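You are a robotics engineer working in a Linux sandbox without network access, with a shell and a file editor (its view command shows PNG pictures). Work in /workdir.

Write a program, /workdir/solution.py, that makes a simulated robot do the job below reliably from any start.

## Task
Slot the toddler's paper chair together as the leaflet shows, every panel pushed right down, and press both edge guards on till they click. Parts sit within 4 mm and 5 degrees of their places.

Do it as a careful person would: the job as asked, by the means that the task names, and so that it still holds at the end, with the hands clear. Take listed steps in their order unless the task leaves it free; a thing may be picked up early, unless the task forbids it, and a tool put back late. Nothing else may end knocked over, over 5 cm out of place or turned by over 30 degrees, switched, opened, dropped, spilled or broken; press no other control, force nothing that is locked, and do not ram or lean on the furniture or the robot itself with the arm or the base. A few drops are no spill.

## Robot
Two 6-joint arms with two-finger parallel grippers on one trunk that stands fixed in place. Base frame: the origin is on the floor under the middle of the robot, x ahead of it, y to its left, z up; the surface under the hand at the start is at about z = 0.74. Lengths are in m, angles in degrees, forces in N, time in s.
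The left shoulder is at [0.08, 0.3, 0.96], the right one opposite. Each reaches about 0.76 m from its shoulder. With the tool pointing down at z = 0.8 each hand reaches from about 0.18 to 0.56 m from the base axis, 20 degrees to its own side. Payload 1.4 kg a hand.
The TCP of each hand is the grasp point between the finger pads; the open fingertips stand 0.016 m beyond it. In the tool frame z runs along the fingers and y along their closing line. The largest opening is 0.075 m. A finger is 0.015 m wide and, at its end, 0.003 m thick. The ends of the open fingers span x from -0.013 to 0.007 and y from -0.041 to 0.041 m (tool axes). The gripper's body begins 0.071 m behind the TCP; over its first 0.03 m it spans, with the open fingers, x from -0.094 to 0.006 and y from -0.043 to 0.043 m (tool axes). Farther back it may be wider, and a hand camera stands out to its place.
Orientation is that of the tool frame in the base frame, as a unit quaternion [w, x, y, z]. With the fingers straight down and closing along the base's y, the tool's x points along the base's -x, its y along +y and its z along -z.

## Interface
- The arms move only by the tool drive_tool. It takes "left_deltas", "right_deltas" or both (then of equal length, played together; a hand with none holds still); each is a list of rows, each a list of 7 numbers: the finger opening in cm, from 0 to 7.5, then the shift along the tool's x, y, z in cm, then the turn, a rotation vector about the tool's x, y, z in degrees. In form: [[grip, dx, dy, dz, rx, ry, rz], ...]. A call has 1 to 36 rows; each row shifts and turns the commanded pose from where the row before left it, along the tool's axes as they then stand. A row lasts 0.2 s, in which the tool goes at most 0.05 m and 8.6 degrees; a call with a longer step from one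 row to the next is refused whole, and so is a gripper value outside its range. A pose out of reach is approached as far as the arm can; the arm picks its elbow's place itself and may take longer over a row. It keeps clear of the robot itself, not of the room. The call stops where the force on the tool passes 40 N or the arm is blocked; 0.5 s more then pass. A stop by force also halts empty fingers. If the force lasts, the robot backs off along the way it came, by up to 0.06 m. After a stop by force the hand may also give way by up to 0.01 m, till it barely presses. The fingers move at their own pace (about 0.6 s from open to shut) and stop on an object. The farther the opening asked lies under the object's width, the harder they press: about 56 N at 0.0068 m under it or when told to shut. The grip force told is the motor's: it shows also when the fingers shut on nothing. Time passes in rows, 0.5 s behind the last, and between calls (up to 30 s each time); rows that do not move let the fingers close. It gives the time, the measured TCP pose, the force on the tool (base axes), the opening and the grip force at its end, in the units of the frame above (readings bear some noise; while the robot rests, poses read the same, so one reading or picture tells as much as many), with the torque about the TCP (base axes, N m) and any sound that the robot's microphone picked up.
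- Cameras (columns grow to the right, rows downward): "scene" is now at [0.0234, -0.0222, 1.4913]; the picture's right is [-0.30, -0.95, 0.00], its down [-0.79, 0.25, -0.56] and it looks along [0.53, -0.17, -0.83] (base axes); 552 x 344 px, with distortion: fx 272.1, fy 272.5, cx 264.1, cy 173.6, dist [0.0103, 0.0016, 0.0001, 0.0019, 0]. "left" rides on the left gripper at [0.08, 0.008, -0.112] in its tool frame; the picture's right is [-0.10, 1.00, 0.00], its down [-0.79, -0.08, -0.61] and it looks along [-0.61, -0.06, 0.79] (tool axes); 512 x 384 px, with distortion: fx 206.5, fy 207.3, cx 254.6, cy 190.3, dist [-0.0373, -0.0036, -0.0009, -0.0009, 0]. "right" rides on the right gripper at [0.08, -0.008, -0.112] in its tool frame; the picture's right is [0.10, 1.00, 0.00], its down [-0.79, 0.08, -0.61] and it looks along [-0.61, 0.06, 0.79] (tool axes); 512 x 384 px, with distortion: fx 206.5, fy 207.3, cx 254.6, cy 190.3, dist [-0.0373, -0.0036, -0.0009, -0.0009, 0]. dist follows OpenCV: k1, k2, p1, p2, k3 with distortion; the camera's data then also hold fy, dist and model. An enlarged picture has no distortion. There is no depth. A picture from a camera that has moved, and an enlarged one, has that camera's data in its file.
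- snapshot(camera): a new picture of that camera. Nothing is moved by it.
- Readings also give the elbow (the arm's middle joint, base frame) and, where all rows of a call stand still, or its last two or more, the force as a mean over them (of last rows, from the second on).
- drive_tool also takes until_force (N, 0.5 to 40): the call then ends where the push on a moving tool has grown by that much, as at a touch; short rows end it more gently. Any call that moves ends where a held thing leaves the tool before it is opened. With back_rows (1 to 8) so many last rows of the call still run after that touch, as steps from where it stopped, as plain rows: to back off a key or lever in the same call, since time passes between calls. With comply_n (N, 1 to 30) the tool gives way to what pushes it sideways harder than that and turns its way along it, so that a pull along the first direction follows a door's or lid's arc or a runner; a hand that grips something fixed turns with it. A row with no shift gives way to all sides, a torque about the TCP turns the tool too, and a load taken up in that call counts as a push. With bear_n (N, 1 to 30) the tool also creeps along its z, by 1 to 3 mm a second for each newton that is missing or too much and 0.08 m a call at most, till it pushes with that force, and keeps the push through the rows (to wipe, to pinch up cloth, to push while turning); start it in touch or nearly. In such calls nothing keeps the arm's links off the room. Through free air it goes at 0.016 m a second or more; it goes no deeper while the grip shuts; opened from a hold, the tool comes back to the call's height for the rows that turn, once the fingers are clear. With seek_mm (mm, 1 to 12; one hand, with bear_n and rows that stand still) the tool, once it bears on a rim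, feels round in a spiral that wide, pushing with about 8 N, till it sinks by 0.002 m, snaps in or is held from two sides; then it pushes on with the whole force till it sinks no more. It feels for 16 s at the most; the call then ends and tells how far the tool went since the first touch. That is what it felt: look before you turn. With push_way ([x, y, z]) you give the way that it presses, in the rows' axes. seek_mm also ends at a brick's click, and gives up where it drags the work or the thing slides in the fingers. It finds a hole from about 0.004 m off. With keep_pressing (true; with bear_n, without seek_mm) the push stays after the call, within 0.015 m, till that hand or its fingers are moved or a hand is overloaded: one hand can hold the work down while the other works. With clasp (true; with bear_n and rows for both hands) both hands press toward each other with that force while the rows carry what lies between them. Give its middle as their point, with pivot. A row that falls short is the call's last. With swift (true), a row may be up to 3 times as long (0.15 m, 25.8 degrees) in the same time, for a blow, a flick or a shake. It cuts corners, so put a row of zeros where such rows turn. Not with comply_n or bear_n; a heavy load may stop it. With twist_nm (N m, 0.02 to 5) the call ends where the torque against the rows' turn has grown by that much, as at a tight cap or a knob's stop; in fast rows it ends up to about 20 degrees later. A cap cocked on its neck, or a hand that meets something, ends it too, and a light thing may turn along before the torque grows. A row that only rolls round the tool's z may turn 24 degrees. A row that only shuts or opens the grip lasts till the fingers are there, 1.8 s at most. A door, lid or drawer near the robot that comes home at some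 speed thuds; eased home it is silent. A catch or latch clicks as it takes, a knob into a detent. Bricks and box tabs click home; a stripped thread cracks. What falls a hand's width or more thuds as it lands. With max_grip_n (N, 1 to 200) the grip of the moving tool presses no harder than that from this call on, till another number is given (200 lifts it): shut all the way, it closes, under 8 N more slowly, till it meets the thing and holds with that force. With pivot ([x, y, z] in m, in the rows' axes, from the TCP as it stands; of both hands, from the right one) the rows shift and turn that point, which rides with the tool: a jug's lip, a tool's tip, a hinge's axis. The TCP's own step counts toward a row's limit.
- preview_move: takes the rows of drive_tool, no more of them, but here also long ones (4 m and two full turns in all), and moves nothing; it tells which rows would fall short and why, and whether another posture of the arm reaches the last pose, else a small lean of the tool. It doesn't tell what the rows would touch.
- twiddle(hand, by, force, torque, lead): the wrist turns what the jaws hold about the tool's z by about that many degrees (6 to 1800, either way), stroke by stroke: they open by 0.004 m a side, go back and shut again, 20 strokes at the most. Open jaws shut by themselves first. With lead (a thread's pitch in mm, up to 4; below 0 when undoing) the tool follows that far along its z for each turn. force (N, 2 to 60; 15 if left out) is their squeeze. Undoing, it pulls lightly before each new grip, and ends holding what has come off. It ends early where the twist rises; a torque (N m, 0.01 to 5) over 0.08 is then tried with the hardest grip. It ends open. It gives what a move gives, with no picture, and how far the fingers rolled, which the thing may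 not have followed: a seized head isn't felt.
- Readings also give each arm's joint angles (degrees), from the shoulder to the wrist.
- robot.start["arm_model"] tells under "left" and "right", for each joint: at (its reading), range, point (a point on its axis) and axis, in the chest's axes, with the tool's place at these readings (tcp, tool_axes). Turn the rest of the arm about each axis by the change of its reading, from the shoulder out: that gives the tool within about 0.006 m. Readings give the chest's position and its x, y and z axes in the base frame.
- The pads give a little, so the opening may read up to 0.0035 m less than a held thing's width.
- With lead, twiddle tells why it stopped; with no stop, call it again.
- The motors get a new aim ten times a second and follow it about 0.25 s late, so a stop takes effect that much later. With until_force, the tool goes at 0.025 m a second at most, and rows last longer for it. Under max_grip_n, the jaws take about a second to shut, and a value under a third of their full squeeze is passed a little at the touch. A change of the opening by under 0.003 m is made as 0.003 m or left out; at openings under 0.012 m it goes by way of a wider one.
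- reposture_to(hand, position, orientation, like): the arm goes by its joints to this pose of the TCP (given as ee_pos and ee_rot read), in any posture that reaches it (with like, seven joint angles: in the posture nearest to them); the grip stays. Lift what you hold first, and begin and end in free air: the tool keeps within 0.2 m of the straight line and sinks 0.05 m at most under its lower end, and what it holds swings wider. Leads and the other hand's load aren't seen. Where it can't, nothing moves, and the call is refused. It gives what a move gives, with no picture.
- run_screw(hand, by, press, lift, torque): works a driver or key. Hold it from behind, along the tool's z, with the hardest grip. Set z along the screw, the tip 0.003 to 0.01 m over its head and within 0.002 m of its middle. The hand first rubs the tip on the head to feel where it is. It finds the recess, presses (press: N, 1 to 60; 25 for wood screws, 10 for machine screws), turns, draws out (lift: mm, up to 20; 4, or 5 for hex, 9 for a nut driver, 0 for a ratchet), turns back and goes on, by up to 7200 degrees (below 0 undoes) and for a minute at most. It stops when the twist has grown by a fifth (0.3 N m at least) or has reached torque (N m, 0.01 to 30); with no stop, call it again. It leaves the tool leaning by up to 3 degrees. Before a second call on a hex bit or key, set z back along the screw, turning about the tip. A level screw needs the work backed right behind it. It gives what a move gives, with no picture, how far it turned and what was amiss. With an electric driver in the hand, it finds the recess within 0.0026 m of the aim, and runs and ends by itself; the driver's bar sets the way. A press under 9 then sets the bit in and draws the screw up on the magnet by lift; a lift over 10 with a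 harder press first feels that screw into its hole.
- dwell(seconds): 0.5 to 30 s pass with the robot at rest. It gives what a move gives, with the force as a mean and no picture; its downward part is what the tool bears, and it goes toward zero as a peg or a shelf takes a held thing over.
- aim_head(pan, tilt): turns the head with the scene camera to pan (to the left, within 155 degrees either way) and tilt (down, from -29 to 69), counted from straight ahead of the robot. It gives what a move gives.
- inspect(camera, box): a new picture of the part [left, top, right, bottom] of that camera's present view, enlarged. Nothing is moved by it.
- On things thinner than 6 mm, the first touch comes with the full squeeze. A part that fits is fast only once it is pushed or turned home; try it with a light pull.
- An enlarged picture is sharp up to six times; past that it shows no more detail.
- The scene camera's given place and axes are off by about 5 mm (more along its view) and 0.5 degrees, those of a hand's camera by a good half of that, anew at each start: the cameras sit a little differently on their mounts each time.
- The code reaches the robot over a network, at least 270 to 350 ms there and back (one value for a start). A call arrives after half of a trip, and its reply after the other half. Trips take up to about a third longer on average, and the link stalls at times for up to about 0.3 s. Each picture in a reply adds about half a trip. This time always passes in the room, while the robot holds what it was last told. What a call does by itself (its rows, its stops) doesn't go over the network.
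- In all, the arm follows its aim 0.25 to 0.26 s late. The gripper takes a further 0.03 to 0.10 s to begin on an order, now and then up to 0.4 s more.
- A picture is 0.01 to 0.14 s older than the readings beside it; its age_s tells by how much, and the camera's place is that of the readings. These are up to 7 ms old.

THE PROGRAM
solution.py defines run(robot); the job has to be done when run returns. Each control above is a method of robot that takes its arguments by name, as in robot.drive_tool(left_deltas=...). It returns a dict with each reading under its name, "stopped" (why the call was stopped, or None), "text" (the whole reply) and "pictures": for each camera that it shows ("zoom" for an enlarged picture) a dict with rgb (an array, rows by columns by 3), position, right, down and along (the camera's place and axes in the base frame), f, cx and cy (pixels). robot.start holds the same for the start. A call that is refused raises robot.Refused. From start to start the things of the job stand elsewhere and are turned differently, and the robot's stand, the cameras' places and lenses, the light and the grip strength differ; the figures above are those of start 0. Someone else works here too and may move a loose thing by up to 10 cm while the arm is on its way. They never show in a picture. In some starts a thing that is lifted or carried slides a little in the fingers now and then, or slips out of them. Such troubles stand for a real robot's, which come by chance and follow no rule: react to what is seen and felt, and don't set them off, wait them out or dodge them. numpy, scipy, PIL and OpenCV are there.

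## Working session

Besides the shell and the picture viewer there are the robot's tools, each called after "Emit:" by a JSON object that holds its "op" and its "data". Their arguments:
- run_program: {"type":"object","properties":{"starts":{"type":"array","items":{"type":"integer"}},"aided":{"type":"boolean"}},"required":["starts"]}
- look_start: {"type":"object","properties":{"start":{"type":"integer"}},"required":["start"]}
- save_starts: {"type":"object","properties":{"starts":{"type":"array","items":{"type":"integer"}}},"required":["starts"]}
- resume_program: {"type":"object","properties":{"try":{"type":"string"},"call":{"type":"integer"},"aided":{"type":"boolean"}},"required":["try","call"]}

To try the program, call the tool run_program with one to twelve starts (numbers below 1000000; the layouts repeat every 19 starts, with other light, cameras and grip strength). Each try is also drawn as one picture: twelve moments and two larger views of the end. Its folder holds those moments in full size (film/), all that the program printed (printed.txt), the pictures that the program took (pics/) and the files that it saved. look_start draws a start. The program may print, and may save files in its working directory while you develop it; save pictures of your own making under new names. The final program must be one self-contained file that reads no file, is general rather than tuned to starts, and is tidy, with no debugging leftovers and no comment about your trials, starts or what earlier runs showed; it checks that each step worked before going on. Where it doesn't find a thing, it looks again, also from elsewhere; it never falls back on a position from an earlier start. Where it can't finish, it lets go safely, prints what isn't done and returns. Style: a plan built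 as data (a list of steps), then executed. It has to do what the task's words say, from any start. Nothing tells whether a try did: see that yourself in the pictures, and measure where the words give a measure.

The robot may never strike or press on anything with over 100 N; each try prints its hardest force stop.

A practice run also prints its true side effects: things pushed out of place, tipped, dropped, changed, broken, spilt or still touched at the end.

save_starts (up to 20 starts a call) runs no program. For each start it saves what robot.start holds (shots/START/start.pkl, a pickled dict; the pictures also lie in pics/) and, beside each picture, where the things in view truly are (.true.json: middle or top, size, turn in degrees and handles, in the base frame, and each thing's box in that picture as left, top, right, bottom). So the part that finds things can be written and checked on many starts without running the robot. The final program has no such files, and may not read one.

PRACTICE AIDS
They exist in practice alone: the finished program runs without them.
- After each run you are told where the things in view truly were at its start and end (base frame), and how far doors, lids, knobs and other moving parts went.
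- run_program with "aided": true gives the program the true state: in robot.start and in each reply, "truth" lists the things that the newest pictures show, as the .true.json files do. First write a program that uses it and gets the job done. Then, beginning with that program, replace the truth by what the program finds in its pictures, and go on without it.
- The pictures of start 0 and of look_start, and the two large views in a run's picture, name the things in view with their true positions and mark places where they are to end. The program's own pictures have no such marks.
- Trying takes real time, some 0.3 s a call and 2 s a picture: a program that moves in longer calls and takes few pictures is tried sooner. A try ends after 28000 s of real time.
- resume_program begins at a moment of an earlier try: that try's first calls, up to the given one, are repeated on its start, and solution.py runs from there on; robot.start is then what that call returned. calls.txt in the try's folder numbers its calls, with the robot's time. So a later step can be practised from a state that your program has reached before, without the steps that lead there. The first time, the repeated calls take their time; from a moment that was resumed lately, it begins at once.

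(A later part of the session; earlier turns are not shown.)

```bash
cd /workdir/dev; cat src/40_arm.py src/50_hand.py
```

```text
# ---------------------------------------------------------------- arms

UPPER_ARM, FOREARM, WRIST, WRIST_MOTOR = 0.264, 0.2523, 0.074, 0.075
SHOULDER_OUT, ELBOW_BEND = 0.02, 13.76 * DEG
WRIST_TO_TCP = np.array([0.044, 0.0, 0.166])
JOINTS = [0, 1, 3, 4, 5, 6]
FINGER = [(15, 5, -9, 3), (5, 6, -16, 5), (-5, 6, -26, 8), (-15, 6, -35, 12), (-25, 6, -45, 15),
          (-35, 6, -55, 19), (-45, 7, -68, 23), (-55, 8, -90, 26), (-66, 8, -96, 26)]  # z, x, x, thickness


def hand_balls(opening):
    """Balls (x, y, z, radius) that fill the gripper; the fingers' come first."""
    balls = []
    for z, front, back, thick in FINGER:
        r = thick / 2
        for x in np.linspace(back + r, front - r, int((front - back) / max(thick, 9)) + 2):
            balls += [(x, s * (opening / MM / 2 + r), min(z, 15 - r), r) for s in (-1, 1)]
    balls += [(x, y, -83, 13) for x in (-83, -64, -44, -24, -5) for y in (-32, -11, 11, 32)]
    balls += [(-44, 0, z, 33) for z in (-115, -140, -166)] + [(-85, 0, -103, 16)]
    balls += [(x, 0, -119, 11) for x in (5, 25, 45, 65)] + [(86, 0, -115, 20)]
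    return np.array(balls) * MM


def hand_shape(opening):
    """The gripper as boxes, a little too large, to tell what it hides."""
    boxes = [((-100, 9), (-47, 47), (-97, -68)), ((-80, -10), (-34, 34), (-200, -97))]
    for (z0, *_), (z1, front, back, thick) in zip(FINGER, FINGER[1:]):
        half = opening / MM / 2
        boxes += [((back - 1, front + 1), sorted((s * (half - 1), s * (half + thick + 1))), (z1, z0 + 2)) for s in (-1, 1)]
    return Shape(boxes)


CAMERA_BOOM = Shape([((-10, 72), (-14, 14), (-127, -111)), ((70, 103), (-22, 22), (-132, -98))])
LINKS = [Shape([((-half, length / MM + 0.8 * half), (-half, half), (-half, half))])
         for length, half in ((UPPER_ARM, 62), (FOREARM, 48), (WRIST, 54), (WRIST_MOTOR, 38))]


class Arm:
    """Kinematics of one arm, for many poses at once."""

    def __init__(self, start, side):
        model = start["arm_model"][side]
        self.side, self.sign = side, 1 if side == "left" else -1
        points = np.array(model["point"]) @ np.array(start["chest axes"]) + start["chest position"]
        self.base = np.r_[points[0, :2], points[1, 2]]
        self.limits = np.array(model["range"])[JOINTS] * DEG

    def forward(self, q):
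        """Tool poses, and the places of shoulder, elbow, wrist, hand joint and that joint's motor."""
        q = np.atleast_2d(q)
        swing, tip = -self.sign * q[:, :1], q[:, 1:4].sum(1, keepdims=True)
        out = np.cos(swing) * X + np.sin(swing) * Y
        across = np.cross(Z, out)

        def way(angle):
            return np.sin(angle) * out + np.cos(angle) * Z

        shoulder = self.base + SHOULDER_OUT * out
        elbow = shoulder + UPPER_ARM * way(q[:, 1:2])
        wrist = elbow + FOREARM * way(q[:, 1:2] + q[:, 2:3] - ELBOW_BEND)
        hand = wrist + WRIST * way(tip)
        lean, roll = self.sign * (q[:, 4:5] - np.pi / 2), -self.sign * q[:, 5:]
        z = np.cos(lean) * way(tip) + np.sin(lean) * across
        plain = np.cross(across, way(tip))
        x = np.cos(roll) * plain + np.sin(roll) * np.cross(z, plain)
        T = np.tile(np.eye(4), (len(q), 1, 1))
        T[:, :3, :3] = np.stack([x, np.cross(z, x), z], axis=2)
        T[:, :3, 3] = hand + T[:, :3, :3] @ WRIST_TO_TCP
        return T, np.stack([shoulder, elbow, wrist, hand, hand - WRIST_MOTOR * plain], axis=1)

    def solve(self, T):
        """Joint angles for tool poses, and the room left to the nearest limit (degrees, or mm of reach)."""
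        T = np.reshape(T, (-1, 4, 4))
        x, z = T[:, :3, 0], T[:, :3, 2]
        hand = T[:, :3, 3] - T[:, :3, :3] @ WRIST_TO_TCP - self.base
        out = unit(hand * [1, 1, 0])
        across = np.cross(Z, out)
        tip = np.arctan2((z * out).sum(1), z[:, 2]) % (2 * np.pi)
        link = np.sin(tip)[:, None] * out + np.cos(tip)[:, None] * Z
        plain = np.cross(across, link)
        wrist = hand - WRIST * link - SHOULDER_OUT * out
        reach = np.linalg.norm(wrist, axis=1)
        bend = np.arccos(np.clip((reach ** 2 - UPPER_ARM ** 2 - FOREARM ** 2) / (2 * UPPER_ARM * FOREARM), -1, 1))
        lift = (np.arctan2((wrist * out).sum(1), wrist[:, 2])
                - np.arctan2(FOREARM * np.sin(bend), UPPER_ARM + FOREARM * np.cos(bend)))
        q = np.c_[-self.sign * np.arctan2(out[:, 1], out[:, 0]), lift, bend + ELBOW_BEND, tip - lift - bend - ELBOW_BEND,
                  np.pi / 2 + self.sign * np.arcsin(np.clip((z * across).sum(1), -1, 1)),
                  -self.sign * np.arctan2((x * np.cross(z, plain)).sum(1), (x * plain).sum(1))]
        room = np.minimum(q - self.limits[:, 0], self.limits[:, 1] - q) / DEG - [0, 0, 0, 0, 8, 0]
        return q, np.minimum(room.min(1), (UPPER_ARM + FOREARM - reach) / MM / 2)

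    def slopes(self, q):
        """How the tool shifts and turns, in its own axes, with each joint."""
        poses = self.forward(q + np.vstack([np.zeros(6), 1e-4 * np.eye(6)]))[0]
        return np.array([twist(poses[0], T) for T in poses[1:]]).T / 1e-4

    def link_balls(self, joints):
        """Balls along the links, from the places of the joints."""
        rows = [(0, 0.0, 60), (0, 0.35, 50), (0, 0.7, 55), (1, 0.0, 65), (1, 0.25, 50), (1, 0.5, 40), (1, 0.75, 38),
                (2, 0.0, 44), (2, 0.6, 48), (3, 0.55, 38), (3, 1.0, 40)]
        return (np.stack([joints[:, k] * (1 - s) + joints[:, k + 1] * s for k, s, _ in rows], axis=1),
                np.array([r for *_, r in rows]) * MM)

    def link_bodies(self, q):
        """The links as boxes, to tell what they hide."""
        joints = self.forward(q)[1][0]
        across = unit(np.cross(Z, joints[0] - self.base))
        return [Body("link", link, pose(np.c_[unit(b - a), across, np.cross(unit(b - a), across)], a))
                for a, b, link in zip(joints, joints[1:], LINKS)]


def clearance(centres, radii, bodies, far=0.04):
    """For each set of balls (sets, balls, 3): its least distance from the bodies, up to far."""
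    least = np.full(len(centres), far)
    low, high = centres.min((0, 1)) - radii.max() - far, centres.max((0, 1)) + radii.max() + far
    for body in bodies:
        corners = body.corners()
        if (corners.min(0) > high).any() or (corners.max(0) < low).any():
            continue
        local = apply(inverse(body.T), centres)
        hull = body.shape.hull
        sets, balls = np.nonzero((np.maximum(hull[0] - local, local - hull[1]).max(2) < radii + far))
        if len(sets):
            near = local[sets, balls][:, None]
            outside = np.maximum(body.shape.boxes[:, 0] - near, near - body.shape.boxes[:, 1])
            apart = np.linalg.norm(outside.clip(0), axis=2) + outside.max(2).clip(None, 0)
            np.minimum.at(least, sets, apart.min(1) - radii[balls])
    return least


def overlap(body, others):
    """The share of a body that lies within the outer bounds of others."""
    points = apply(body.T, body.shape.inside)
    return sum(np.mean(((local > other.shape.hull[0]) & (local < other.shape.hull[1])).all(1))
               for other in others for local in [apply(inverse(other.T), points)])


def carried(T, balls):
    """Where balls that ride on the tool are at each of its poses."""
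    return balls[:, :3] @ T[:, :3, :3].transpose(0, 2, 1) + T[:, None, :3, 3]


DOWNWARD = np.array([[-1.0, 0, 0], [0, 1, 0], [0, 0, -1]])


def top_grip(at, tilt, spin=0.0):
    """A tool pose in a part's axes: fingers down and closing along y, tipped toward x, spun about the vertical."""
    return pose(Z * spin, at) @ pose(-Y * tilt) @ pose(DOWNWARD)


# ---------------------------------------------------------------- hands

PARKED = np.array([-65.0, 10, 85, 70, 90, 0]) * DEG
STIFFNESS = np.array([80.0, 80, 80, 10, 10, 10])  # N m per radian
ROW_SHIFT, ROW_TURN = 0.046, 8.0 * DEG


class Trouble(Exception):
    """A step did not go as it should."""


class Unclear(Trouble):
    """The pictures do not show what they should."""


class Offsets:
    """Learns from pictures how the true joints and tool differ from their readings."""

    TOOL = spread(3, 0.4)

    def __init__(self, arm):
        self.arm, self.seen = arm, []
        self.postures, self.weights, self.tool = np.zeros((0, 6)), np.zeros((0, 6)), np.eye(4)

    def likeness(self, q, ages):
        apart = ((q[:, None] - self.postures) ** 2).sum(2)
        return DEG ** 2 * (2.0 ** 2 + 0.7 ** 2 * np.exp(-apart / 1.5) + 0.25 ** 2 * np.exp(-apart / 0.3 - ages / 2))

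    def joints(self, q):
        q = np.atleast_2d(q)
        return self.likeness(q, np.arange(len(self.postures))[::-1]) @ self.weights

    def true(self, q):
        """True tool poses and joint places at joint readings."""
        T, joints = self.arm.forward(q + self.joints(q))
        return T @ self.tool, joints

    def reading(self, T):
        """The joint readings at which the tool truly has these poses, and the room left to the limits."""
        true, room = self.arm.solve(T @ inverse(self.tool))
        q = true - self.joints(true - self.joints(true))
        return q, np.minimum(room, self.arm.solve(self.arm.forward(q)[0])[1])

    def doubt(self, T):
        """From 0 to 1: how unlike all postures seen so far the one for this pose is."""
        return np.linalg.norm(self.postures - self.reading(T)[0], axis=1).min(initial=1.2) / 1.2

    def learn(self, q, T, sigma):
        self.seen = self.seen[-39:] + [(q, T, sigma, self.arm.slopes(q))]
        postures, poses, sigmas, slopes = (np.array(column) for column in zip(*self.seen))
        count = len(postures)
        self.postures, self.weights, self.tool = postures, np.zeros((count, 6)), np.eye(4)
        alike = self.likeness(postures, abs(np.arange(count)[:, None] - np.arange(count)))
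        rows = slopes.reshape(-1, 6)
        gram = (rows @ rows.T * np.kron(alike, np.ones((6, 6))) + np.kron(np.ones((count, count)), np.diag(self.TOOL ** 2)))
        noise, pull = np.hypot(sigmas, spread(0.3, 0.08)).ravel() ** 2, np.zeros((count, 6))
        for _ in range(3):
            guess = self.arm.forward(postures + alike @ self.weights)[0] @ self.tool
            left = np.ravel([twist(A, B) for A, B in zip(guess, poses)]) - noise * pull.ravel()
            pull += np.linalg.solve(gram + np.diag(noise), left).reshape(count, 6)
            self.weights = np.einsum("nij,ni->nj", slopes, pull)
            self.tool = moved(np.eye(4), self.TOOL ** 2 * pull.sum(0))


class Hand:
    watching = None

    def __init__(self, cell, side):
        self.cell, self.side, self.arm = cell, side, Arm(cell.reading, side)
        self.offsets = Offsets(self.arm)
        self.command, self.opening = self.read(), min(0.075, self.tells("opening"))
        self.load, self.hold, self.width = None, None, 0.0
        picture = cell.reading["pictures"][side]
        self.camera = View(picture, inverse(self.command) @ camera_pose(picture))

    def tells(self, name):
        return self.cell.reading[f"{self.side}_{name}"]

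    def read(self):
        w, *v = self.tells("ee_rot")
        return pose(Rotation.from_quat([*v, w]).as_matrix(), self.tells("ee_pos"))

    def joints(self):
        return self.arm.solve(self.read())[0][0]

    def where(self):
        return self.offsets.true(self.joints())[0][0]

    def take(self, part, hold):
        self.load, self.hold, self.width, part.on = part, hold, float(self.tells("opening")), self
        part.T = self.where() @ hold

    def bodies(self, q=None):
        """Gripper, camera and links at these joint readings, or where they are now."""
        q = self.joints() if q is None else q
        T = self.offsets.true(q)[0][0]
        return [Body("hand", hand_shape(self.tells("opening")), T), Body("camera", CAMERA_BOOM, T),
                *self.arm.link_bodies(q + self.offsets.joints(q))]

    def bodies_at(self, *poses):
        return [body for q in self.offsets.reading(np.array(poses))[0] for body in self.bodies(q)]

    # ------------------------------------------------------------ moving

    def rows(self, postures):
        """Rows that lead the command through these joint readings, none of them too long."""
        rows = []
        for T in self.arm.forward(postures)[0]:
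            for count in range(int(max(np.linalg.norm(twist(self.command, T).reshape(2, 3), axis=1)
                                       / [0.049, 8.5 * DEG])) + 1, 0, -1):
                step = twist(self.command, T) / count
                self.command = moved(self.command, step)
                rows.append([self.opening * 100, *(step[:3] * 100).tolist(), *(step[3:] / DEG).tolist()])
        return rows

    def play(self, postures, **options):
        """Moves through joint readings. Returns why the move was stopped, if it was."""
        start, rows, self.watching = self.command, self.rows(postures), None
        for first in range(0, len(rows), 36):
            reply = self.cell.call("drive_tool", **{self.side + "_deltas": rows[first:first + 36]}, **options)
            if "row's line" in (reply["stopped"] or ""):
                way = twist(start, self.command)
                self.command = moved(start, way * (twist(start, self.read())[:3] @ way[:3] / max(way[:3] @ way[:3], 1e-9)).clip(0, 1))
                return reply["stopped"]
            if reply["stopped"] or "now the measured" in reply["text"] or "out of reach" in reply["text"]:
                self.command = self.read()
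                return reply["stopped"] or "out of reach"
        return None

    def aim(self):
        return self.arm.solve(self.command)[0][0]

    def grip(self, opening, **options):
        self.opening = float(opening)
        self.play(self.aim(), **options)
        return self.tells("opening")

    def straight(self, T, speed=0.1, onward=False, **options):
        """Takes the tool along a line to a true pose; onward keeps the lead that the command has over it."""
        lead = (self.aim() - self.joints()) * onward
        start = self.offsets.true(self.aim() - lead)[0][0]
        way = twist(start, T)
        count = int(max(np.linalg.norm(way[:3]) / speed * 5, np.linalg.norm(way[3:]) / ROW_TURN * 1.5)) + 1
        postures, room = self.offsets.reading(np.array([moved(start, way * k / count) for k in range(1, count + 1)]))
        if room.min() < -1:
            raise Trouble(f"the {self.side} arm cannot reach there")
        return self.play(postures + lead, **options)

    def leaning(self, q, force):
        """The command at which the joints' springs push the tool with a force."""
        return q + self.arm.slopes(q)[:3].T @ (force @ self.arm.forward(q)[0][0, :3, :3]) / STIFFNESS

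    def push(self, force):
        """Pushes for a moment on something that holds the tool up."""
        rest = self.aim()
        way = np.linspace(rest, self.leaning(self.joints(), force), int(np.linalg.norm(force) / 5) + 4)
        way = way[np.cumprod(self.arm.solve(self.arm.forward(way)[0])[1] > -1) > 0]
        self.play(np.vstack([way[1:], way[-1:], way[::-1], rest]))

    def withdraw(self, way, **options):
        """Shifts the tool till the readings show it, however hard the command pressed it against something."""
        goal = shift(way) @ self.where()
        for _ in range(3):
            if self.straight(goal, **options):
                return
            if (goal - self.where())[:3, 3] @ unit(way) < 0.012:
                return self.take_up_lag()
            self.command = self.read()

    def take_up_lag(self):
        """In free air the command cannot be far from the readings, whatever it was taken to be."""
        lag = twist(self.command, self.read())
        self.command = moved(self.command, lag * np.clip(np.linalg.norm(lag * [1, 1, 1, 0.2, 0.2, 0.2]) / 0.012, 0.1, 1))

    def settle(self, T, within=1.0 * MM):
        """Makes up for the joints' friction till the readings put the tool at a true pose."""
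        goal = self.offsets.reading(T)[0][0]
        for _ in range(4):
            off = twist(self.where(), T)
            if np.linalg.norm(off * [1, 1, 0.5, 0.1, 0.1, 0.1]) < within:
                break
            self.play(self.aim() + goal - self.joints())

    def paced(self, corners):
        """Joint readings along a path, one per row, slow at its ends."""
        fine = np.vstack([np.linspace(a, b, 40) for a, b in zip(corners, corners[1:])])
        T = self.arm.forward(fine)[0]
        turns = Rotation.from_matrix(T[:-1, :3, :3].transpose(0, 2, 1) @ T[1:, :3, :3]).magnitude()
        rows = np.max([np.linalg.norm(np.diff(T[:, :3, 3], axis=0), axis=1) / ROW_SHIFT, turns / ROW_TURN,
                       abs(np.diff(fine, axis=0)).max(1) / (10 * DEG)], axis=0)
        gone = np.r_[0, np.cumsum(rows)]
        steps = np.r_[0.5, np.ones(int(gone[-1])), 0.5]
        marks = np.cumsum(steps) * gone[-1] / steps.sum()
        return np.array([np.interp(marks, gone, joint) for joint in fine.T]).T

    def travel(self, goal, opening=None):
        """Goes round everything to joint readings or to a true pose."""
        if goal.ndim == 2:
            (goal,), (room,) = self.offsets.reading(goal)
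            if room < -1:
                raise Trouble(f"the {self.side} arm cannot reach there")
        self.opening = self.opening if opening is None else opening
        self.take_up_lag()
        stopped = self.play(self.paced(self.route(self.aim(), goal)))
        if stopped:
            raise Trouble(f"the {self.side} arm was stopped on its way: {stopped}")
        self.take_up_lag()

    def parked(self):
        return abs(self.aim() - PARKED).max() < 0.1

    def park(self):
        if not self.parked():
            self.travel(PARKED)

    # ------------------------------------------------------------ keeping clear

    def room(self, q, obstacles, balls):
        """How far links, and balls that ride on the tool, keep from the obstacles at these joint readings."""
        T, joints = self.offsets.true(q)
        links, radii = self.arm.link_balls(joints)
        riding = carried(T, balls)
        own = np.linalg.norm(riding[:, ::3, None] - links[:, None, :7], axis=3) - balls[::3, 3, None] - radii[:7]
        ahead = ((joints[:, 3] - joints[:, 0]) * unit(joints[:, 0] - self.arm.base)).sum(1)
        return np.min([clearance(riding, balls[:, 3], obstacles), clearance(links, radii, obstacles),
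                       own.min((1, 2)) + 0.01, ahead - 0.07], axis=0)

    def ease(self, *stations):
        """For candidate tool poses at several stations, each given with an opening and its obstacles:
        the least room to limits (degrees) and obstacles (mm). The fingertips may come closer."""
        least = np.full(len(stations[0][0]), 12.0)
        for poses, opening, obstacles in stations:
            q, room = self.offsets.reading(poses)
            least, balls = np.minimum(least, room), hand_balls(opening)
            balls[balls[:, 2] > -0.03, 3] -= 10 * MM
            hopeful = np.flatnonzero(least > -3)
            for some in np.array_split(hopeful, len(hopeful) // 100 + 1) if len(hopeful) else ():
                least[some] = np.minimum(least[some], self.room(q[some], obstacles, balls) / MM)
        return least

    def route(self, start, goal):
        """Corners of a clear path between two joint readings, found by two trees that grow toward each other."""
        obstacles = self.cell.obstacles(self)
        balls = hand_balls(max(self.opening, self.tells("opening")))
        if self.load:
            riding = self.load.shape.balls
            balls = np.vstack([balls, np.c_[apply(self.hold, riding[:, :3]), riding[:, 3]]])
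        ends = np.array([start, goal])
        at_ends = self.room(ends, obstacles, balls) - 2 * MM
        random = np.random.default_rng(0)

        def reached(a, b):
            """The last clear posture on the way from a to b."""
            q = np.linspace(a, b, int(np.linalg.norm((b - a) * [1, 1, 1, 0.7, 0.6, 0.4]) / 0.04) + 2)
            needed = (at_ends + 0.03 * np.linalg.norm(q[:, None] - ends, axis=2)).min(1).clip(None, 0.03)
            for first in range(0, len(q), 10):
                blocked = self.room(q[first:first + 10], obstacles, balls) < needed[first:first + 10]
                if blocked.any():
                    return q[max(0, first + blocked.argmax() - 1)]
            return b

        def grow(tree, toward):
            path = min(tree, key=lambda p: np.linalg.norm(p[-1] - toward))
            end = reached(path[-1], toward)
            if end is toward or np.linalg.norm(end - path[-1]) > 0.05:
                path = path + [end]
                tree.append(path)
            return path

        trees, target = [[[start]], [[goal]]], goal
        for turn in range(600):
            near = grow(trees[turn % 2], target)
            far = grow(trees[1 - turn % 2], near[-1])
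            if far[-1] is near[-1]:
                break
            target = ends[random.integers(2)] + (goal - start) * random.uniform(-0.4, 0.4) + [0, -0.15, -0.1, 0.1, 0, 0]
            target += random.normal(size=6) * min(0.7, 0.15 + turn / 150)
            target = target.clip(*(self.arm.limits + np.outer([5, 55, 22, 5, 15, 5], [DEG, 0]) - [0, 6 * DEG]).T)
        else:
            raise Trouble(f"the {self.side} arm finds no clear way")
        path = (near + far[::-1])[::-1 if turn % 2 else 1]
        path = [start] + [b for a, b in zip(path, path[1:]) if b is not a]
        for _ in range(24):
            if len(path) < 3:
                break
            first, last = np.sort(random.choice(len(path) - 1, 2, replace=False))
            a, b = (path[k] + (path[k + 1] - path[k]) * s for k, s in zip((first, last), random.uniform(-0.5, 1.5, 2).clip(0, 1)))
            if reached(a, b) is b:
                path = path[:first + 1] + [a, b] + path[last + 1:]
        return path
```

```bash
cd /workdir/dev; cat src/60_cell.py
```

```text
# ---------------------------------------------------------------- what stands where

TABLE_TOP = 0.74
HEAD_AIMS = (0, 53), (-8, 48), (8, 58)
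ON_TABLE = spread([2, 2, 0.3], [0.05, 0.05, 0.4])
IN_HAND = spread([3, 2, 3], [0.6, 2.5, 0.6]), spread([3, 2, 3], [2.2, 2.5, 1])  # thin things, wide things
TABLE = Body("table", Shape([((-300, 1500), (-1500, 1500), (640, 740))]), np.eye(4))
TRUNK = Body("trunk", Shape([((-300, 170), (-450, 450), (640, 862)), ((-300, 10), (-70, 70), (640, 1600)),
                             ((-300, 80), (-110, 110), (1400, 1600))]), np.eye(4))
RACK = [("rear bar", BAR, 0, -119, "brown"), ("front bar", BAR, 0, -85, "brown"),  # panels in the stand's axes
        ("right rib", RIB, 40, -51, "brown"), ("middle rib", RIB, 40, -17, "brown"), ("left rib", RIB, 40, 17, "brown"),
        ("yellow slat", SLAT, 0, 51, "yellow"), ("green slat", SLAT, 0, 85, "green"), ("red slat", SLAT, 0, 119, "red")]
SHAPES = {"channel": CHANNEL, **{name: shape for name, shape, *_ in RACK}}


class Cell:
    """The robot and everything on its table."""

    def __init__(self, robot):
        self.robot, self.reading = robot, dict(robot.start)
        self.left, self.right = self.hands = Hand(self, "left"), Hand(self, "right")
        self.head_fix, self.wide = np.eye(4), None
        self.frame = Body("frame", FRAME, shift(Z * TABLE_TOP))
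        self.stand = Body("stand", STAND, shift(Z * TABLE_TOP), "grey")
        self.things = [self.frame, self.stand, *self.racked()]
        self.beyond, self.heard = [], ""

    def call(self, control, **arguments):
        try:
            reply = getattr(self.robot, control)(**arguments)
        except self.robot.Refused as refusal:
            raise Trouble(f"{control} was refused: {refusal}") from None
        self.reading.update(reply)
        self.heard += str(reply.get("heard") or "")
        for hand in self.hands:
            if hand.load:
                hand.load.T = hand.where() @ hand.hold
                if hand.tells("opening") < hand.width - 3.5 * MM:
                    part, part.on, hand.load, hand.command = hand.load, None, None, hand.read()
                    raise Trouble(f"the {part.name} slipped out of the {hand.side} hand")
        return reply

    def racked(self):
        """The panels as the stand holds them."""
        return [Body(name, shape, self.stand.T @ shift([x * MM, y * MM, PLATE * MM - shape.hull[0, 2]]), colour, self.stand)
                for name, shape, x, y, colour in RACK]

    def waiting(self, name):
        """The parts of this name that are not in the chair yet."""
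        parts = [body for body in self.things if body.name == name and body.on is not self.frame]
        if not parts:
            raise Trouble(f"the {name} is not found")
        return parts

    def placed(self, name, place):
        """The part of this name that was let go at a place in the chair, if there is one."""
        return next((part for part in self.group(self.frame) if part.name == name
                     and np.linalg.norm((part.T - self.frame.T @ place)[:2, 3]) < 0.02), None)

    def group(self, body):
        return [body] + [part for part in self.things if part.on is body]

    def other(self, hand):
        return self.right if hand is self.left else self.left

    def fixtures(self, but=None):
        return [TABLE, TRUNK, *self.beyond, *(body for body in self.things if body is not but)]

    def obstacles(self, hand):
        return self.fixtures(hand.load) + self.other(hand).bodies()

    def make_way(self, hand):
        """Parks the other hand."""
        self.other(hand).park()

    # ------------------------------------------------------------ pictures

    def head_view(self, points=None):
        """The scene camera's picture, enlarged on these points if any are given."""
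        if points is None:
            picture = self.call("snapshot", camera="scene")["pictures"]["scene"]
        else:
            picture = self.call("inspect", camera="scene", box=self.wide.box_round(points, 6))["pictures"]["zoom"]
        return View(picture, camera_pose(picture) @ self.head_fix, self.left.bodies() + self.right.bodies())

    def hand_view(self, hand, points=None):
        if points is None:
            picture = self.call("snapshot", camera=hand.side)["pictures"][hand.side]
        else:
            box = hand.camera.box_round(apply(inverse(hand.where()), points), 2.5)
            picture = self.call("inspect", camera=hand.side, box=box)["pictures"]["zoom"]
        covers = hand.bodies()[:1] + self.other(hand).bodies()
        return View(picture, hand.where() @ inverse(hand.read()) @ camera_pose(picture), covers)

    def observe(self, hand, points, loose=(), detail=None, apart=None):
        """Corrects the places of a hand, its load and the things around from new pictures, and returns these.

        The scene camera is enlarged on points, the hand's on detail. loose pairs parts with how far they may be off;
        apart is a part that is left out of it.
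        """
        near = [self.hand_view(hand)] + ([] if detail is None else [self.hand_view(hand, detail)])
        views = near + [self.head_view(points)]
        known = [b for b in self.things if b is not apart]
        standing = [b for b in known if b.on is not hand]
        tool = Body("tool", None, hand.where())
        held = [hand.load] if hand.load else []
        freedoms = [Freedom(self.group(b), b.T, ON_TABLE) for b in standing if not b.on]
        for freedom in freedoms[:2]:
            members = [b for b in freedom.members if b is not apart]
            if agreement(views[-1:], members, self.things)[1] > 100:
                if match(freedom, views[-1:], members, self.things, (0.9, 4), 0.68) < (0.55 if members[1:] else 0.45):
                    raise Unclear(f"the {members[0].name} is not where it was")
        doubt = hand.offsets.doubt(tool.T)
        freedoms.append(Freedom([tool, *near, *(v.covers[0] for v in near), *held], tool.T, spread(3 + 5 * doubt, 0.9 + 1.4 * doubt)))
        match(freedoms[-1], near, standing, self.things, (1, 1.6, 2.6), 0.66)
        singles = [Freedom([part], part.T, sigma) for part, sigma in loose]
        for single in singles:
            match(single, views, single.members, self.things, (1, 2.5), 0.66)
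        for part in held:
            singles.append(Freedom([part], tool.T, IN_HAND[hand.width > 0.02]))
            plain = agreement(views[-1:], held, self.things)[1] > 45
            match(singles[-1], views, held, self.things, (0.4, 1, 2.5) if plain else (0.1, 1, 2.5), 0.8 if plain else 0.5)
        sigmas = refine(freedoms + singles, views, known, self.things, (3, 3, 2, 2, 2, 2))
        share, count = agreement(near, standing, self.things)
        if share > 0.52 and count >= 20:
            hand.offsets.learn(hand.joints(), tool.T, sigmas[len(freedoms) - 1])
        elif count >= 100:
            raise Unclear(f"the {hand.side} hand's camera does not show what it should")
        self.note_holds()
        return views

    def note_holds(self):
        for hand in self.hands:
            if hand.load:
                hand.hold = inverse(hand.where()) @ hand.load.T

    def measure(self, hand, part, sigma, points, detail):
        """Fits a part to the pictures of an idle hand and of the head. Returns the share of its edges that agree."""
        views = self.observe(hand, points, (), detail, part)
        share = match(Freedom([part], part.T, sigma), views, [part], self.things, (0.3, 1, 1.8), 0.8)
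        if part.shape is SLAT and slide(views, part, self.things):
            share = match(Freedom([part], part.T, sigma), views, [part], self.things, (0.3,), 0.8)
        self.note_holds()
        print("   measured", round(share, 2), ["%.2f/%d" % agreement([v], [part], self.things) for v in views])
        return share

    # ------------------------------------------------------------ finding things

    def find(self, body, xs, ys, yaws):
        """Finds the frame or the stand, with all that is slotted into it. Returns the view that shows it."""
        group = self.group(body)

        def candidates():
            if self.beyond:
                yield body.T, 0.68
            yield from ((T, 0.55) for T in sweep(self.wide, group, xs, ys, yaws * DEG))

        for T, enough in candidates():
            freedom = Freedom(group, body.T, ON_TABLE)
            freedom.move_to(T)
            view = self.head_view(np.vstack([member.corners() for member in group]))
            before, fine = view.T, Freedom(group, body.T, spread([6, 6, 0.1], [0.01, 0.01, 1.5]))
            search(fine, [view], group)
            refine([fine, Freedom([view], view.T, self.head_spread())], [view], group)
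            if agreement([view], group, self.things if self.beyond else group)[0] > enough:
                view.T = before
                return view
            Freedom(group, body.T, ON_TABLE).move_to(freedom.home)
        if self.beyond and group == [self.stand]:
            return self.head_view(body.corners())
        raise Unclear(f"the {body.name} is not found")

    def head_spread(self):
        return spread([4, 4, 7], 0.4) * (0.1 if self.beyond else 1)

    def find_furniture(self):
        """Finds frame and stand, and levels the scene camera by them."""
        views = [self.find(self.frame, np.arange(0.28, 0.7, 0.008), np.arange(-0.28, 0.3, 0.008), np.arange(-42, 43, 3))]
        views.append(self.find(self.stand, np.arange(0.26, 0.7, 0.01), self.frame.T[1, 3] + np.arange(0.22, 0.5, 0.006),
                               np.arange(-27, 28, 3)))
        before = views[0].T
        freedoms = [Freedom(self.group(b), b.T, spread([8, 8, 0.1], [0.01, 0.01, 1.5])) for b in (self.frame, self.stand)]
        freedoms.append(Freedom(views, before, self.head_spread()))
        refine(freedoms, views, self.group(self.frame) + self.group(self.stand), reaches=(7, 6, 5, 4, 3, 2, 2, 2))
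        self.head_fix = self.head_fix @ inverse(before) @ views[0].T
        self.wide.T = self.wide.T @ inverse(before) @ views[0].T

    def find_panels(self):
        """Looks in the stand for the panels that have been lost from a hand."""
        for panel in self.racked():
            if not any(body.name == panel.name for body in self.things):
                view = self.head_view(panel.corners())
                slide([view], panel, [panel, *self.things], 0.06)
                if match(Freedom([panel], panel.T, spread([4, 2, 1], [3, 0.5, 0.5])), [view], [panel], self.things, (1, 2), 0.75) > 0.65:
                    self.things.append(panel)

    def find_channels(self, count):
        """Finds the channels that still lie to the right of the frame."""
        if not count:
            return
        probe = Body("channel", CHANNEL, shift(Z * (TABLE_TOP + PLATE * MM - CHANNEL.hull[0, 2])))
        top = np.array(list(itertools.product(np.linspace(-135, 135, 10), (-15, 0, 15), [26.5]))) * MM
        places = sweep(self.wide, [probe], np.arange(0.24, 0.7, 0.008), np.arange(-0.75, self.frame.T[1, 3] - 0.1, 0.005),
                       np.arange(-45, 46, 3) * DEG, self.things, count + 8, top)
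        found = []
        for T in places:
            channel = Body("channel", CHANNEL, T)
            if len(found) == count or overlap(channel, found) > 0.3:
                continue
            view = self.head_view(channel.corners())
            freedom = Freedom([channel], T @ shift(Z * CHANNEL.hull[1, 2]), spread([6, 5, 2], [5, 0.4, 2]))
            search(freedom, [view], [channel], self.things + found, 900)
            refine([freedom], [view], [channel], self.things + found)
            if overlap(channel, found) < 0.05 and agreement([view], [channel], self.things + found)[0] > 0.6:
                found.append(channel)
        if len(found) < count:
            raise Unclear("a channel is not found")
        self.things += found

    def survey(self):
        """With both arms parked: finds everything that is not in a hand, with the head turned otherwise if need be."""
        for pan, tilt in HEAD_AIMS:
            self.call("aim_head", pan=pan, tilt=tilt)
            self.wide = self.head_view()
            self.things = [b for b in self.things if b.on or b in (self.frame, self.stand)]
            try:
                self.find_furniture()
                self.find_panels()
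                self.find_channels(len(CHANNEL_X) - sum(b.shape is CHANNEL for b in self.things))
                self.beyond = self.beyond or self.unknown_ground()
                return
            except Unclear:
                if (pan, tilt) == HEAD_AIMS[-1]:
                    raise

    def unknown_ground(self):
        """Boxes that keep the arms from whatever else stands behind the channels or left of the stand."""
        back = max(b.corners()[:, 0].max() for b in self.things if b.shape is CHANNEL) / MM + 30
        side, left = (f(b.corners()[:, 1]) / MM for f, b in ((np.min, self.frame), (np.max, self.stand)))
        return [Body("beyond", Shape([box]), np.eye(4)) for box in (((back, 1200), (-900, side - 30), (740, 1010)),
                                                                  ((100, 1200), (left + 50, 1200), (740, 870)))]

    def open_view(self):
        """Raises both hands and swings them out of the scene camera's way."""
        rows = {}
        for hand in self.hands:
            raised = hand.arm.solve(shift(Z * 0.12) @ hand.command)[0][0]
            rows[hand.side + "_deltas"] = hand.rows(hand.paced([hand.aim(), raised, PARKED]))
        length = max(map(len, rows.values()))
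        self.call("drive_tool", **{k: r + [[r[-1][0], 0, 0, 0, 0, 0, 0]] * (length - len(r)) for k, r in rows.items()})
```

```bash
cd /workdir/dev; cat src/70_panels.py
```

```text
# ---------------------------------------------------------------- slotting parts in from above

HALF_TURN = pose(Z * np.pi)
ALONG, ACROSS = 0, 1
PANEL_SPREAD = spread([3, 1, 0.5], [1.5, 0.3, 0.4])
SEATED_SPREAD = spread([1.2, 0.8, 5], [1.0, 1.5, 0.3])


class Kind:
    """How a kind of part is taken from above and slotted in (mm)."""

    def __init__(self, side, width, opening, depth, spots, catches=(), release=-1, grip=200, loose=PANEL_SPREAD):
        self.side, self.spots, self.grip, self.loose = side, spots, grip, loose
        self.width, self.opening, self.depth, self.release = (v * MM for v in (width, opening, depth, release))
        self.catches = np.array(catches) * MM


KINDS = {BAR: Kind("left", 6, 26, 8, (-90, -76, -44, -30, -16, 16, 30, 44, 76, 90), (90, 45)),
         RIB: Kind("left", 6, 26, 8, (-75, -25, 25, 75), (70, 35)),
         SLAT: Kind("left", 6, 26, 6, range(-120, 121, 15)),
         FRAME: Kind("left", 6, 26, 8, (-58.5, -8.5), loose=ON_TABLE),
         CHANNEL: Kind("right", 48, 63, -3, range(-120, 121, 15), (47, 22), 15, 30, spread([4, 3, 1.5], [3, 0.4, 1.5]))}


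def raised(T, height):
    return shift(Z * height) @ T


def upright(part):
    """A part's pose if it were stood up straight about the middle of its top."""
    top = Z * part.shape.hull[1, 2]
    return pose(np.cross(part.T[:3, 1], part.T[:3, 1] * [1, 1, 0]), apply(part.T, top)) @ pose(part.T[:3, :3]) @ shift(-top)


def top_grips(shape):
    """Candidate tool poses on a part's top edge, and what each costs."""
    kind = KINDS[shape]
    options = list(itertools.product(kind.spots, range(-35, 61, 5), (0, 180)))
    grips = np.array([top_grip([0, 0, 0], tilt * DEG, spin * DEG) for _, tilt, spin in options])
    grips[:, :3, 3] = [(spot * MM, 0, shape.hull[1, 2] - kind.depth) for spot, *_ in options]
    balls = hand_balls(kind.width)
    balls = balls[balls[:, 2] < -0.07]
    balls[-1, 3] += 0.015
    free = clearance(carried(grips, balls), balls[:, 3], [Body("part", shape, np.eye(4))]) > 4 * MM
    return grips[free], np.array([abs(spot) / 40 + abs(tilt) / 25 for spot, tilt, _ in options])[free]


def plan_top_grip(cell, part, place):
    """The best grip for taking a part and slotting it in: its ease, and the tool's pose on the part."""
    kind = KINDS[part.shape]
    hand = getattr(cell, kind.side)
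    obstacles, (grips, costs) = cell.fixtures(part), top_grips(part.shape)
    if abs(part.T[2, 1]) > 3 * DEG:
        grips, costs = np.vstack([grips, inverse(part.T) @ upright(part) @ grips]), np.r_[costs, costs + 3]
    poses = part.T @ grips
    taking = hand.ease((poses, kind.opening, obstacles), (raised(poses, 0.1), kind.opening, []))
    grips, costs, taking = grips[taking > -3], costs[taking > -3], taking[taking > -3]
    best = [(-99, -99, None)]
    for way in (place, place @ HALF_TURN) if len(grips) else ():
        poses = cell.frame.T @ way @ grips
        ease = np.minimum(taking, hand.ease((raised(poses, kind.release), kind.width + 0.012, obstacles),
                                            (raised(poses, kind.catches[0] + 0.025), kind.width, obstacles)))
        k = (ease - costs * (ease > 4) * 0.7 - 4 * (ease <= 4)).argmax()
        best.append((ease[k] - 0.7 * costs[k], ease[k], grips[k]))
    return max(best, key=lambda option: option[0])[1:]


def get_bearings(cell, hand, over):
    """Before a hand's first job: looks down on things from high above, to learn how far its readings are off."""
    if not hand.offsets.seen:
        middle = over.T[:3, 3]
        options = np.array(list(itertools.product((0, 0.04, 0.08, 0.12), (0, 0.04), (0, 10, 20, 30))))
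        poses = np.array([top_grip([min(middle[0], 0.48) - back, middle[1], 0.96 + up], tilt * DEG) for back, up, tilt in options])
        q, room = hand.offsets.reading(poses)
        ease = np.minimum(room, hand.room(q, cell.obstacles(hand), hand_balls(0.075)) / MM - 30)
        hand.travel(poses[(ease.clip(None, 5) - options @ [20, 20, 0.08]).argmax()])
        cell.observe(hand, over.corners())


def look(cell, hand, points, loose=(), detail=None):
    """Looks with a hand's own camera and the head's, and makes sure that the parts in question are there."""
    views = cell.observe(hand, points, loose, detail)
    for part in [part for part, _ in loose] + ([hand.load] if hand.load else []):
        share, count = agreement(views, [part], cell.things)
        if share < (0.4 if part is hand.load else 0.5) or count < 8:
            raise Unclear(f"the {part.name} is not where it was")


def close_in(hand, goal, look_anew, within=3 * MM):
    """Looks and corrects till the tool truly stands at the pose that goal() gives."""
    for _ in range(4):
        look_anew()
        off = np.linalg.norm(twist(hand.where(), goal()) * [1, 1, 1, 0.14, 0.14, 0.14])
        if off > within:
            hand.straight(goal())
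        hand.settle(goal(), within / 3)
        if off < 2 * within:
            return
    raise Trouble(f"the {hand.side} hand does not come to rest in its place")


def post_watcher(cell, hand, spot, busy=()):
    """Takes an idle hand to where its camera looks across the chair at a spot in it, clear of the busy bodies."""
    if np.array_equal(hand.watching, spot):
        return
    random, count, target = np.random.default_rng(0), 5000, apply(cell.frame.T, spot)
    aside = random.uniform((-0.15, 0.13, 0.02), (0.03, 0.42, 0.22), (count, 3)) * [1, hand.arm.sign, 1]
    eyes, distances = apply(cell.frame.T, spot + aside), np.linalg.norm(aside, axis=1)
    sights = unit(target - eyes)
    rays = unit(hand.camera.rays(random.uniform((0.22, 0.15), (0.78, 0.3), (count, 2)) * hand.camera.size))
    turns = (Rotation.from_rotvec(sights * random.uniform(-np.pi, np.pi, (count, 1)))
             * Rotation.from_rotvec(unit(np.cross(rays, sights)) * np.arccos((rays * sights).sum(1, keepdims=True))))
    poses = np.tile(np.eye(4), (count, 1, 1))
    poses[:, :3, :3], poses[:, :3, 3] = turns.as_matrix(), eyes - turns.apply(hand.camera.T[:3, 3])
    q, room = hand.offsets.reading(poses)
    costs = (7 * abs(aside[:, 0]) / distances + 8 * distances + 3 * abs(aside[:, 2] / distances - 0.45)
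             + 0.5 * np.linalg.norm(q - hand.joints(), axis=1) + 100 * (room < 6))
    best = np.argsort(costs)[:min(300, (room >= 6).sum())]
    if len(best):
        best = best[hand.room(q[best], [*cell.obstacles(hand), *busy], hand_balls(hand.opening)) > 0.035][:20]
    if not len(best):
        raise Trouble(f"the {hand.side} hand finds no place to watch from")
    posts = apply(cell.frame.T, [(spot[0], y, spot[2]) for y in (-0.14, -0.1, 0.1, 0.14)])
    beside = apply(cell.frame.T, spot + np.outer((-0.017, 0.017), X))
    landmarks = apply(cell.frame.T, FRAME.middle[FRAME.middle[:, 2] > SEAT * MM])
    for k in best:
        own = hand.bodies(q[k])
        shown = hand.camera.holds(hand.camera.project(apply(inverse(poses[k]), landmarks)))
        costs[k] += (8 * hidden(beside, eyes[k], [*busy]).mean() + 2 * hidden(posts, cell.wide.T[:3, 3], own).sum()
                     - 3 * (shown & ~hidden(landmarks, eyes[k], [own[0], *busy])).mean())
    k = best[costs[best].argmin()]
    print("   watch", hand.side, (aside[k] / MM).round(), (q[k] / DEG).round(), round(costs[k], 1), len(best))
    hand.travel(q[k])
    hand.watching = spot


def grasp_from_above(cell, hand, part, grip):
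    """Closes a hand on a part's top edge, and returns the part's pose in the tool."""
    kind = KINDS[part.shape]

    def above(height):
        return raised(part.T @ grip, height)

    hand.travel(above(0.05 + 0.025 * hand.offsets.doubt(above(0))), kind.opening)
    close_in(hand, lambda: above(0.04), lambda: look(cell, hand, part.corners(), [(part, kind.loose)]), 6 * MM)
    if hand.straight(above(0), until_force=14):
        raise Trouble(f"the fingers met something on their way down to the {part.name}")
    hand.settle(above(0), 2 * MM)
    hold = inverse(hand.where()) @ part.T
    if abs(hand.grip(0, max_grip_n=kind.grip) - kind.width + MM) > 3 * MM:
        hand.grip(kind.opening)
        raise Trouble(f"the fingers did not close on the {part.name}")
    return centred(hold, kind.width)


def take_from_above(cell, hand, part, grip):
    hand.take(part, grasp_from_above(cell, hand, part, grip))
    hand.straight(raised(hand.where(), 0.1), 0.15)
    cell.observe(hand, part.corners())


def centred(hold, width):
    """A part's pose in the tool once the fingers have closed on it. They square only what is thin."""
    across = hold[:3, abs(hold[1, :3]).argmax()]
    if width < 0.02:
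        hold, across = pose(np.cross(across, Y * np.sign(across[1]))) @ hold, Y
    return shift(Y * (across @ (Z * 0.008 - hold[:3, 3])) / across[1]) @ hold


def let_go(hand, on, by=0.012):
    part = hand.load
    hand.load, part.on = None, on
    hand.grip(min(0.075, hand.tells("opening") + by))


def lower_in(cell, hand, place, catches, release, look_anew, within=3 * MM):
    """Lowers the held part into its slots in stages, to release above its place.

    catches are the heights at which it can come down on a rim, each with the axis along which it is then likely off.
    There it is lifted a little, looked at and tried beside that spot.
    """
    part, beside, top = hand.load, np.zeros(3), catches[0][0]

    def above(height):
        return raised(cell.frame.T @ place @ shift(beside) @ inverse(hand.hold), height)

    def lower(height):
        hand.straight(above(height), onward=True)
        print("   lowered", round(height / MM), (twist(cell.frame.T @ place, part.T) * [1e3, 1e3, 1e3, 57, 57, 57]).round(1))
        return twist(cell.frame.T @ place @ shift(beside), part.T)[:3]

    def passes(catch):
        goal = max(catch - 0.014, release)
        if hand.where()[2, 3] > above(catch + 0.009)[2, 3] and np.linalg.norm(lower(catch + 0.006)[:2]) > within / 2.5:
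            lower(catch + 0.003)
        return any(lower(goal)[2] < max(goal + 0.004, catch - 0.007) for _ in range(2))

    hand.travel(shift(-cell.frame.T[:3, 0] * 0.01) @ above(top + 0.03 + 0.015 * hand.offsets.doubt(above(top))))
    close_in(hand, lambda: above(top + 0.014), look_anew, within)
    for catch, axis in catches:
        nudges = iter((0, 1, -1, 2, -2))
        while not passes(catch):
            hand.straight(above(catch + 0.014))
            nudge = next(nudges, None)
            if nudge is None:
                hand.straight(above(top + 0.02))
                raise Trouble(f"the {part.name} does not go into its slots")
            look_anew()
            beside[axis] = nudge * within
            hand.settle(above(catch + 0.014), within / 3)
    if catches[-1][0] - 0.014 > release + MM:
        lower(release)


def height_off(cell, part, place):
    """How far a part stands above or below its place, at its worst corner."""
    return abs(part.corners() - apply(cell.frame.T @ place, part.shape.corners))[:, 2].max()


def look_at_seat(cell, hand, part, place):
    """Finds a part that was let go at a place. Returns the share of its edges that agree."""
    views = cell.observe(hand, around(cell, part))
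    return match(Freedom([part], part.T, SEATED_SPREAD), views, [part], cell.things, (0.3, 1, 3), 0.8)


def press_down(cell, part, place):
    """Presses with closed fingers on the top of a part, toward its higher end, and draws it along into its notches."""
    options = list(itertools.product((0, 25, 75, 100), (-20, -10, 0, 10, 20, 30, 65, 75, 85), (90, -90)))
    top, end = part.shape.hull[1, 2], np.sign(part.T[2, 0]) or 1
    best_spot = 100 if abs(part.T[2, 0]) > DEG else 0
    touches = np.array([top_grip([end * spot * MM, 0, top], tilt * DEG, spin * DEG)
                        @ shift([0.002, 0, -0.015] if tilt < 45 else [-0.005, 0, -0.007]) for spot, tilt, spin in options])
    poses, costs = part.T @ touches, np.array([abs(tilt) / 30 + abs(spot - best_spot) / 40 for spot, tilt, _ in options])
    ease = np.array([hand.ease((raised(poses, 0.04), 0, []), (poses, 0, cell.fixtures(part))) for hand in cell.hands])
    h, k = np.unravel_index((ease - costs * (ease > 4) - 8 * (ease <= 4)).argmax(), ease.shape)
    if ease[h, k] < 0:
        raise Trouble(f"the top of the {part.name} cannot be reached")
    hand, touch, along = cell.hands[h], inverse(cell.frame.T) @ poses[k], twist(part.T, cell.frame.T @ place)[0]
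    cell.make_way(hand)
    hand.travel(raised(poses[k], 0.04), 0)
    close_in(hand, lambda: raised(cell.frame.T @ touch, 0.02), lambda: look(cell, hand, around(cell, part)))
    for height in (0.008, -0.006):
        hand.straight(raised(cell.frame.T @ touch, height), onward=True)
    if abs(along) > 2 * MM:
        hand.straight(shift(part.T[:3, 0] * along * 1.3 - Z * 0.008) @ hand.where(), onward=True)
    hand.push(-8 * Z)
    hand.withdraw(Z * 0.045)
    return hand


def see_home(cell, hand, part, place, find=look_at_seat):
    """Makes sure that a part is right down in its slots."""
    for _ in range(4):
        part.T = cell.frame.T @ place
        share = find(cell, hand, part, place)
        print("   seated", round(share, 2), (twist(cell.frame.T @ place, part.T) * [1e3, 1e3, 1e3, 57, 57, 57]).round(1))
        if share < 0.5:
            raise Unclear(f"the {part.name} is not seen in its place")
        if height_off(cell, part, place) < 3 * MM:
            return
        hand = press_down(cell, part, place)
    raise Trouble(f"the {part.name} does not go right down")


def fetch(cell, hand, parts, place):
    """Takes the handiest of these parts from above."""
    cell.make_way(hand)
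    get_bearings(cell, hand, parts[0].on or parts[len(parts) // 2])
    (ease, grip), part = max(((plan_top_grip(cell, part, place), part) for part in parts),
                             key=lambda option: min(option[0][0], 6) + 100 * option[1].T[1, 3])
    if ease < 0:
        raise Trouble(f"the {part.name} cannot be reached")
    print("   grip", round(ease), round(grip[0, 3] / MM), round(np.arcsin(grip[0, 2]) / DEG), round(np.arcsin(grip[1, 2]) / DEG))
    take_from_above(cell, hand, part, grip)


def slot_in(cell, name, place):
    """Lowers a cross bar, rib or channel into its slots."""
    kind = KINDS[SHAPES[name]]
    hand = getattr(cell, kind.side)
    if not cell.placed(name, place):
        if not hand.load:
            fetch(cell, hand, cell.waiting(name), place)
        part = hand.load
        ways = np.array([place, place @ HALF_TURN])
        poses = cell.frame.T @ ways @ inverse(hand.hold)
        way = ways[hand.ease((raised(poses, kind.release), kind.width, cell.fixtures(part)), (raised(poses, 0.07), kind.width, [])).argmax()]
        lower_in(cell, hand, way, list(zip(kind.catches, (ACROSS, ALONG))), kind.release, lambda: look(cell, hand, around(cell, part)))
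        let_go(hand, cell.frame)
        part.T = cell.frame.T @ place
        hand.straight(raised(hand.where(), 0.05))
    see_home(cell, hand, cell.placed(name, place), place)


def around(cell, part):
    """Points that the scene camera should take in to show a part and the chair under it."""
    seat = list(itertools.product((-0.148, 0.148), (-0.125, 0.125), [SEAT * MM - 0.04]))
    return np.vstack([part.corners(), apply(cell.frame.T, seat)])


def cube_round(point, reach=0.03):
    return point + reach * np.array(list(itertools.product((-1, 1), repeat=3)))


def in_chair(x, y, z, turn=0):
    return pose(Z * turn * DEG, np.array([x, y, z]) * MM)
```

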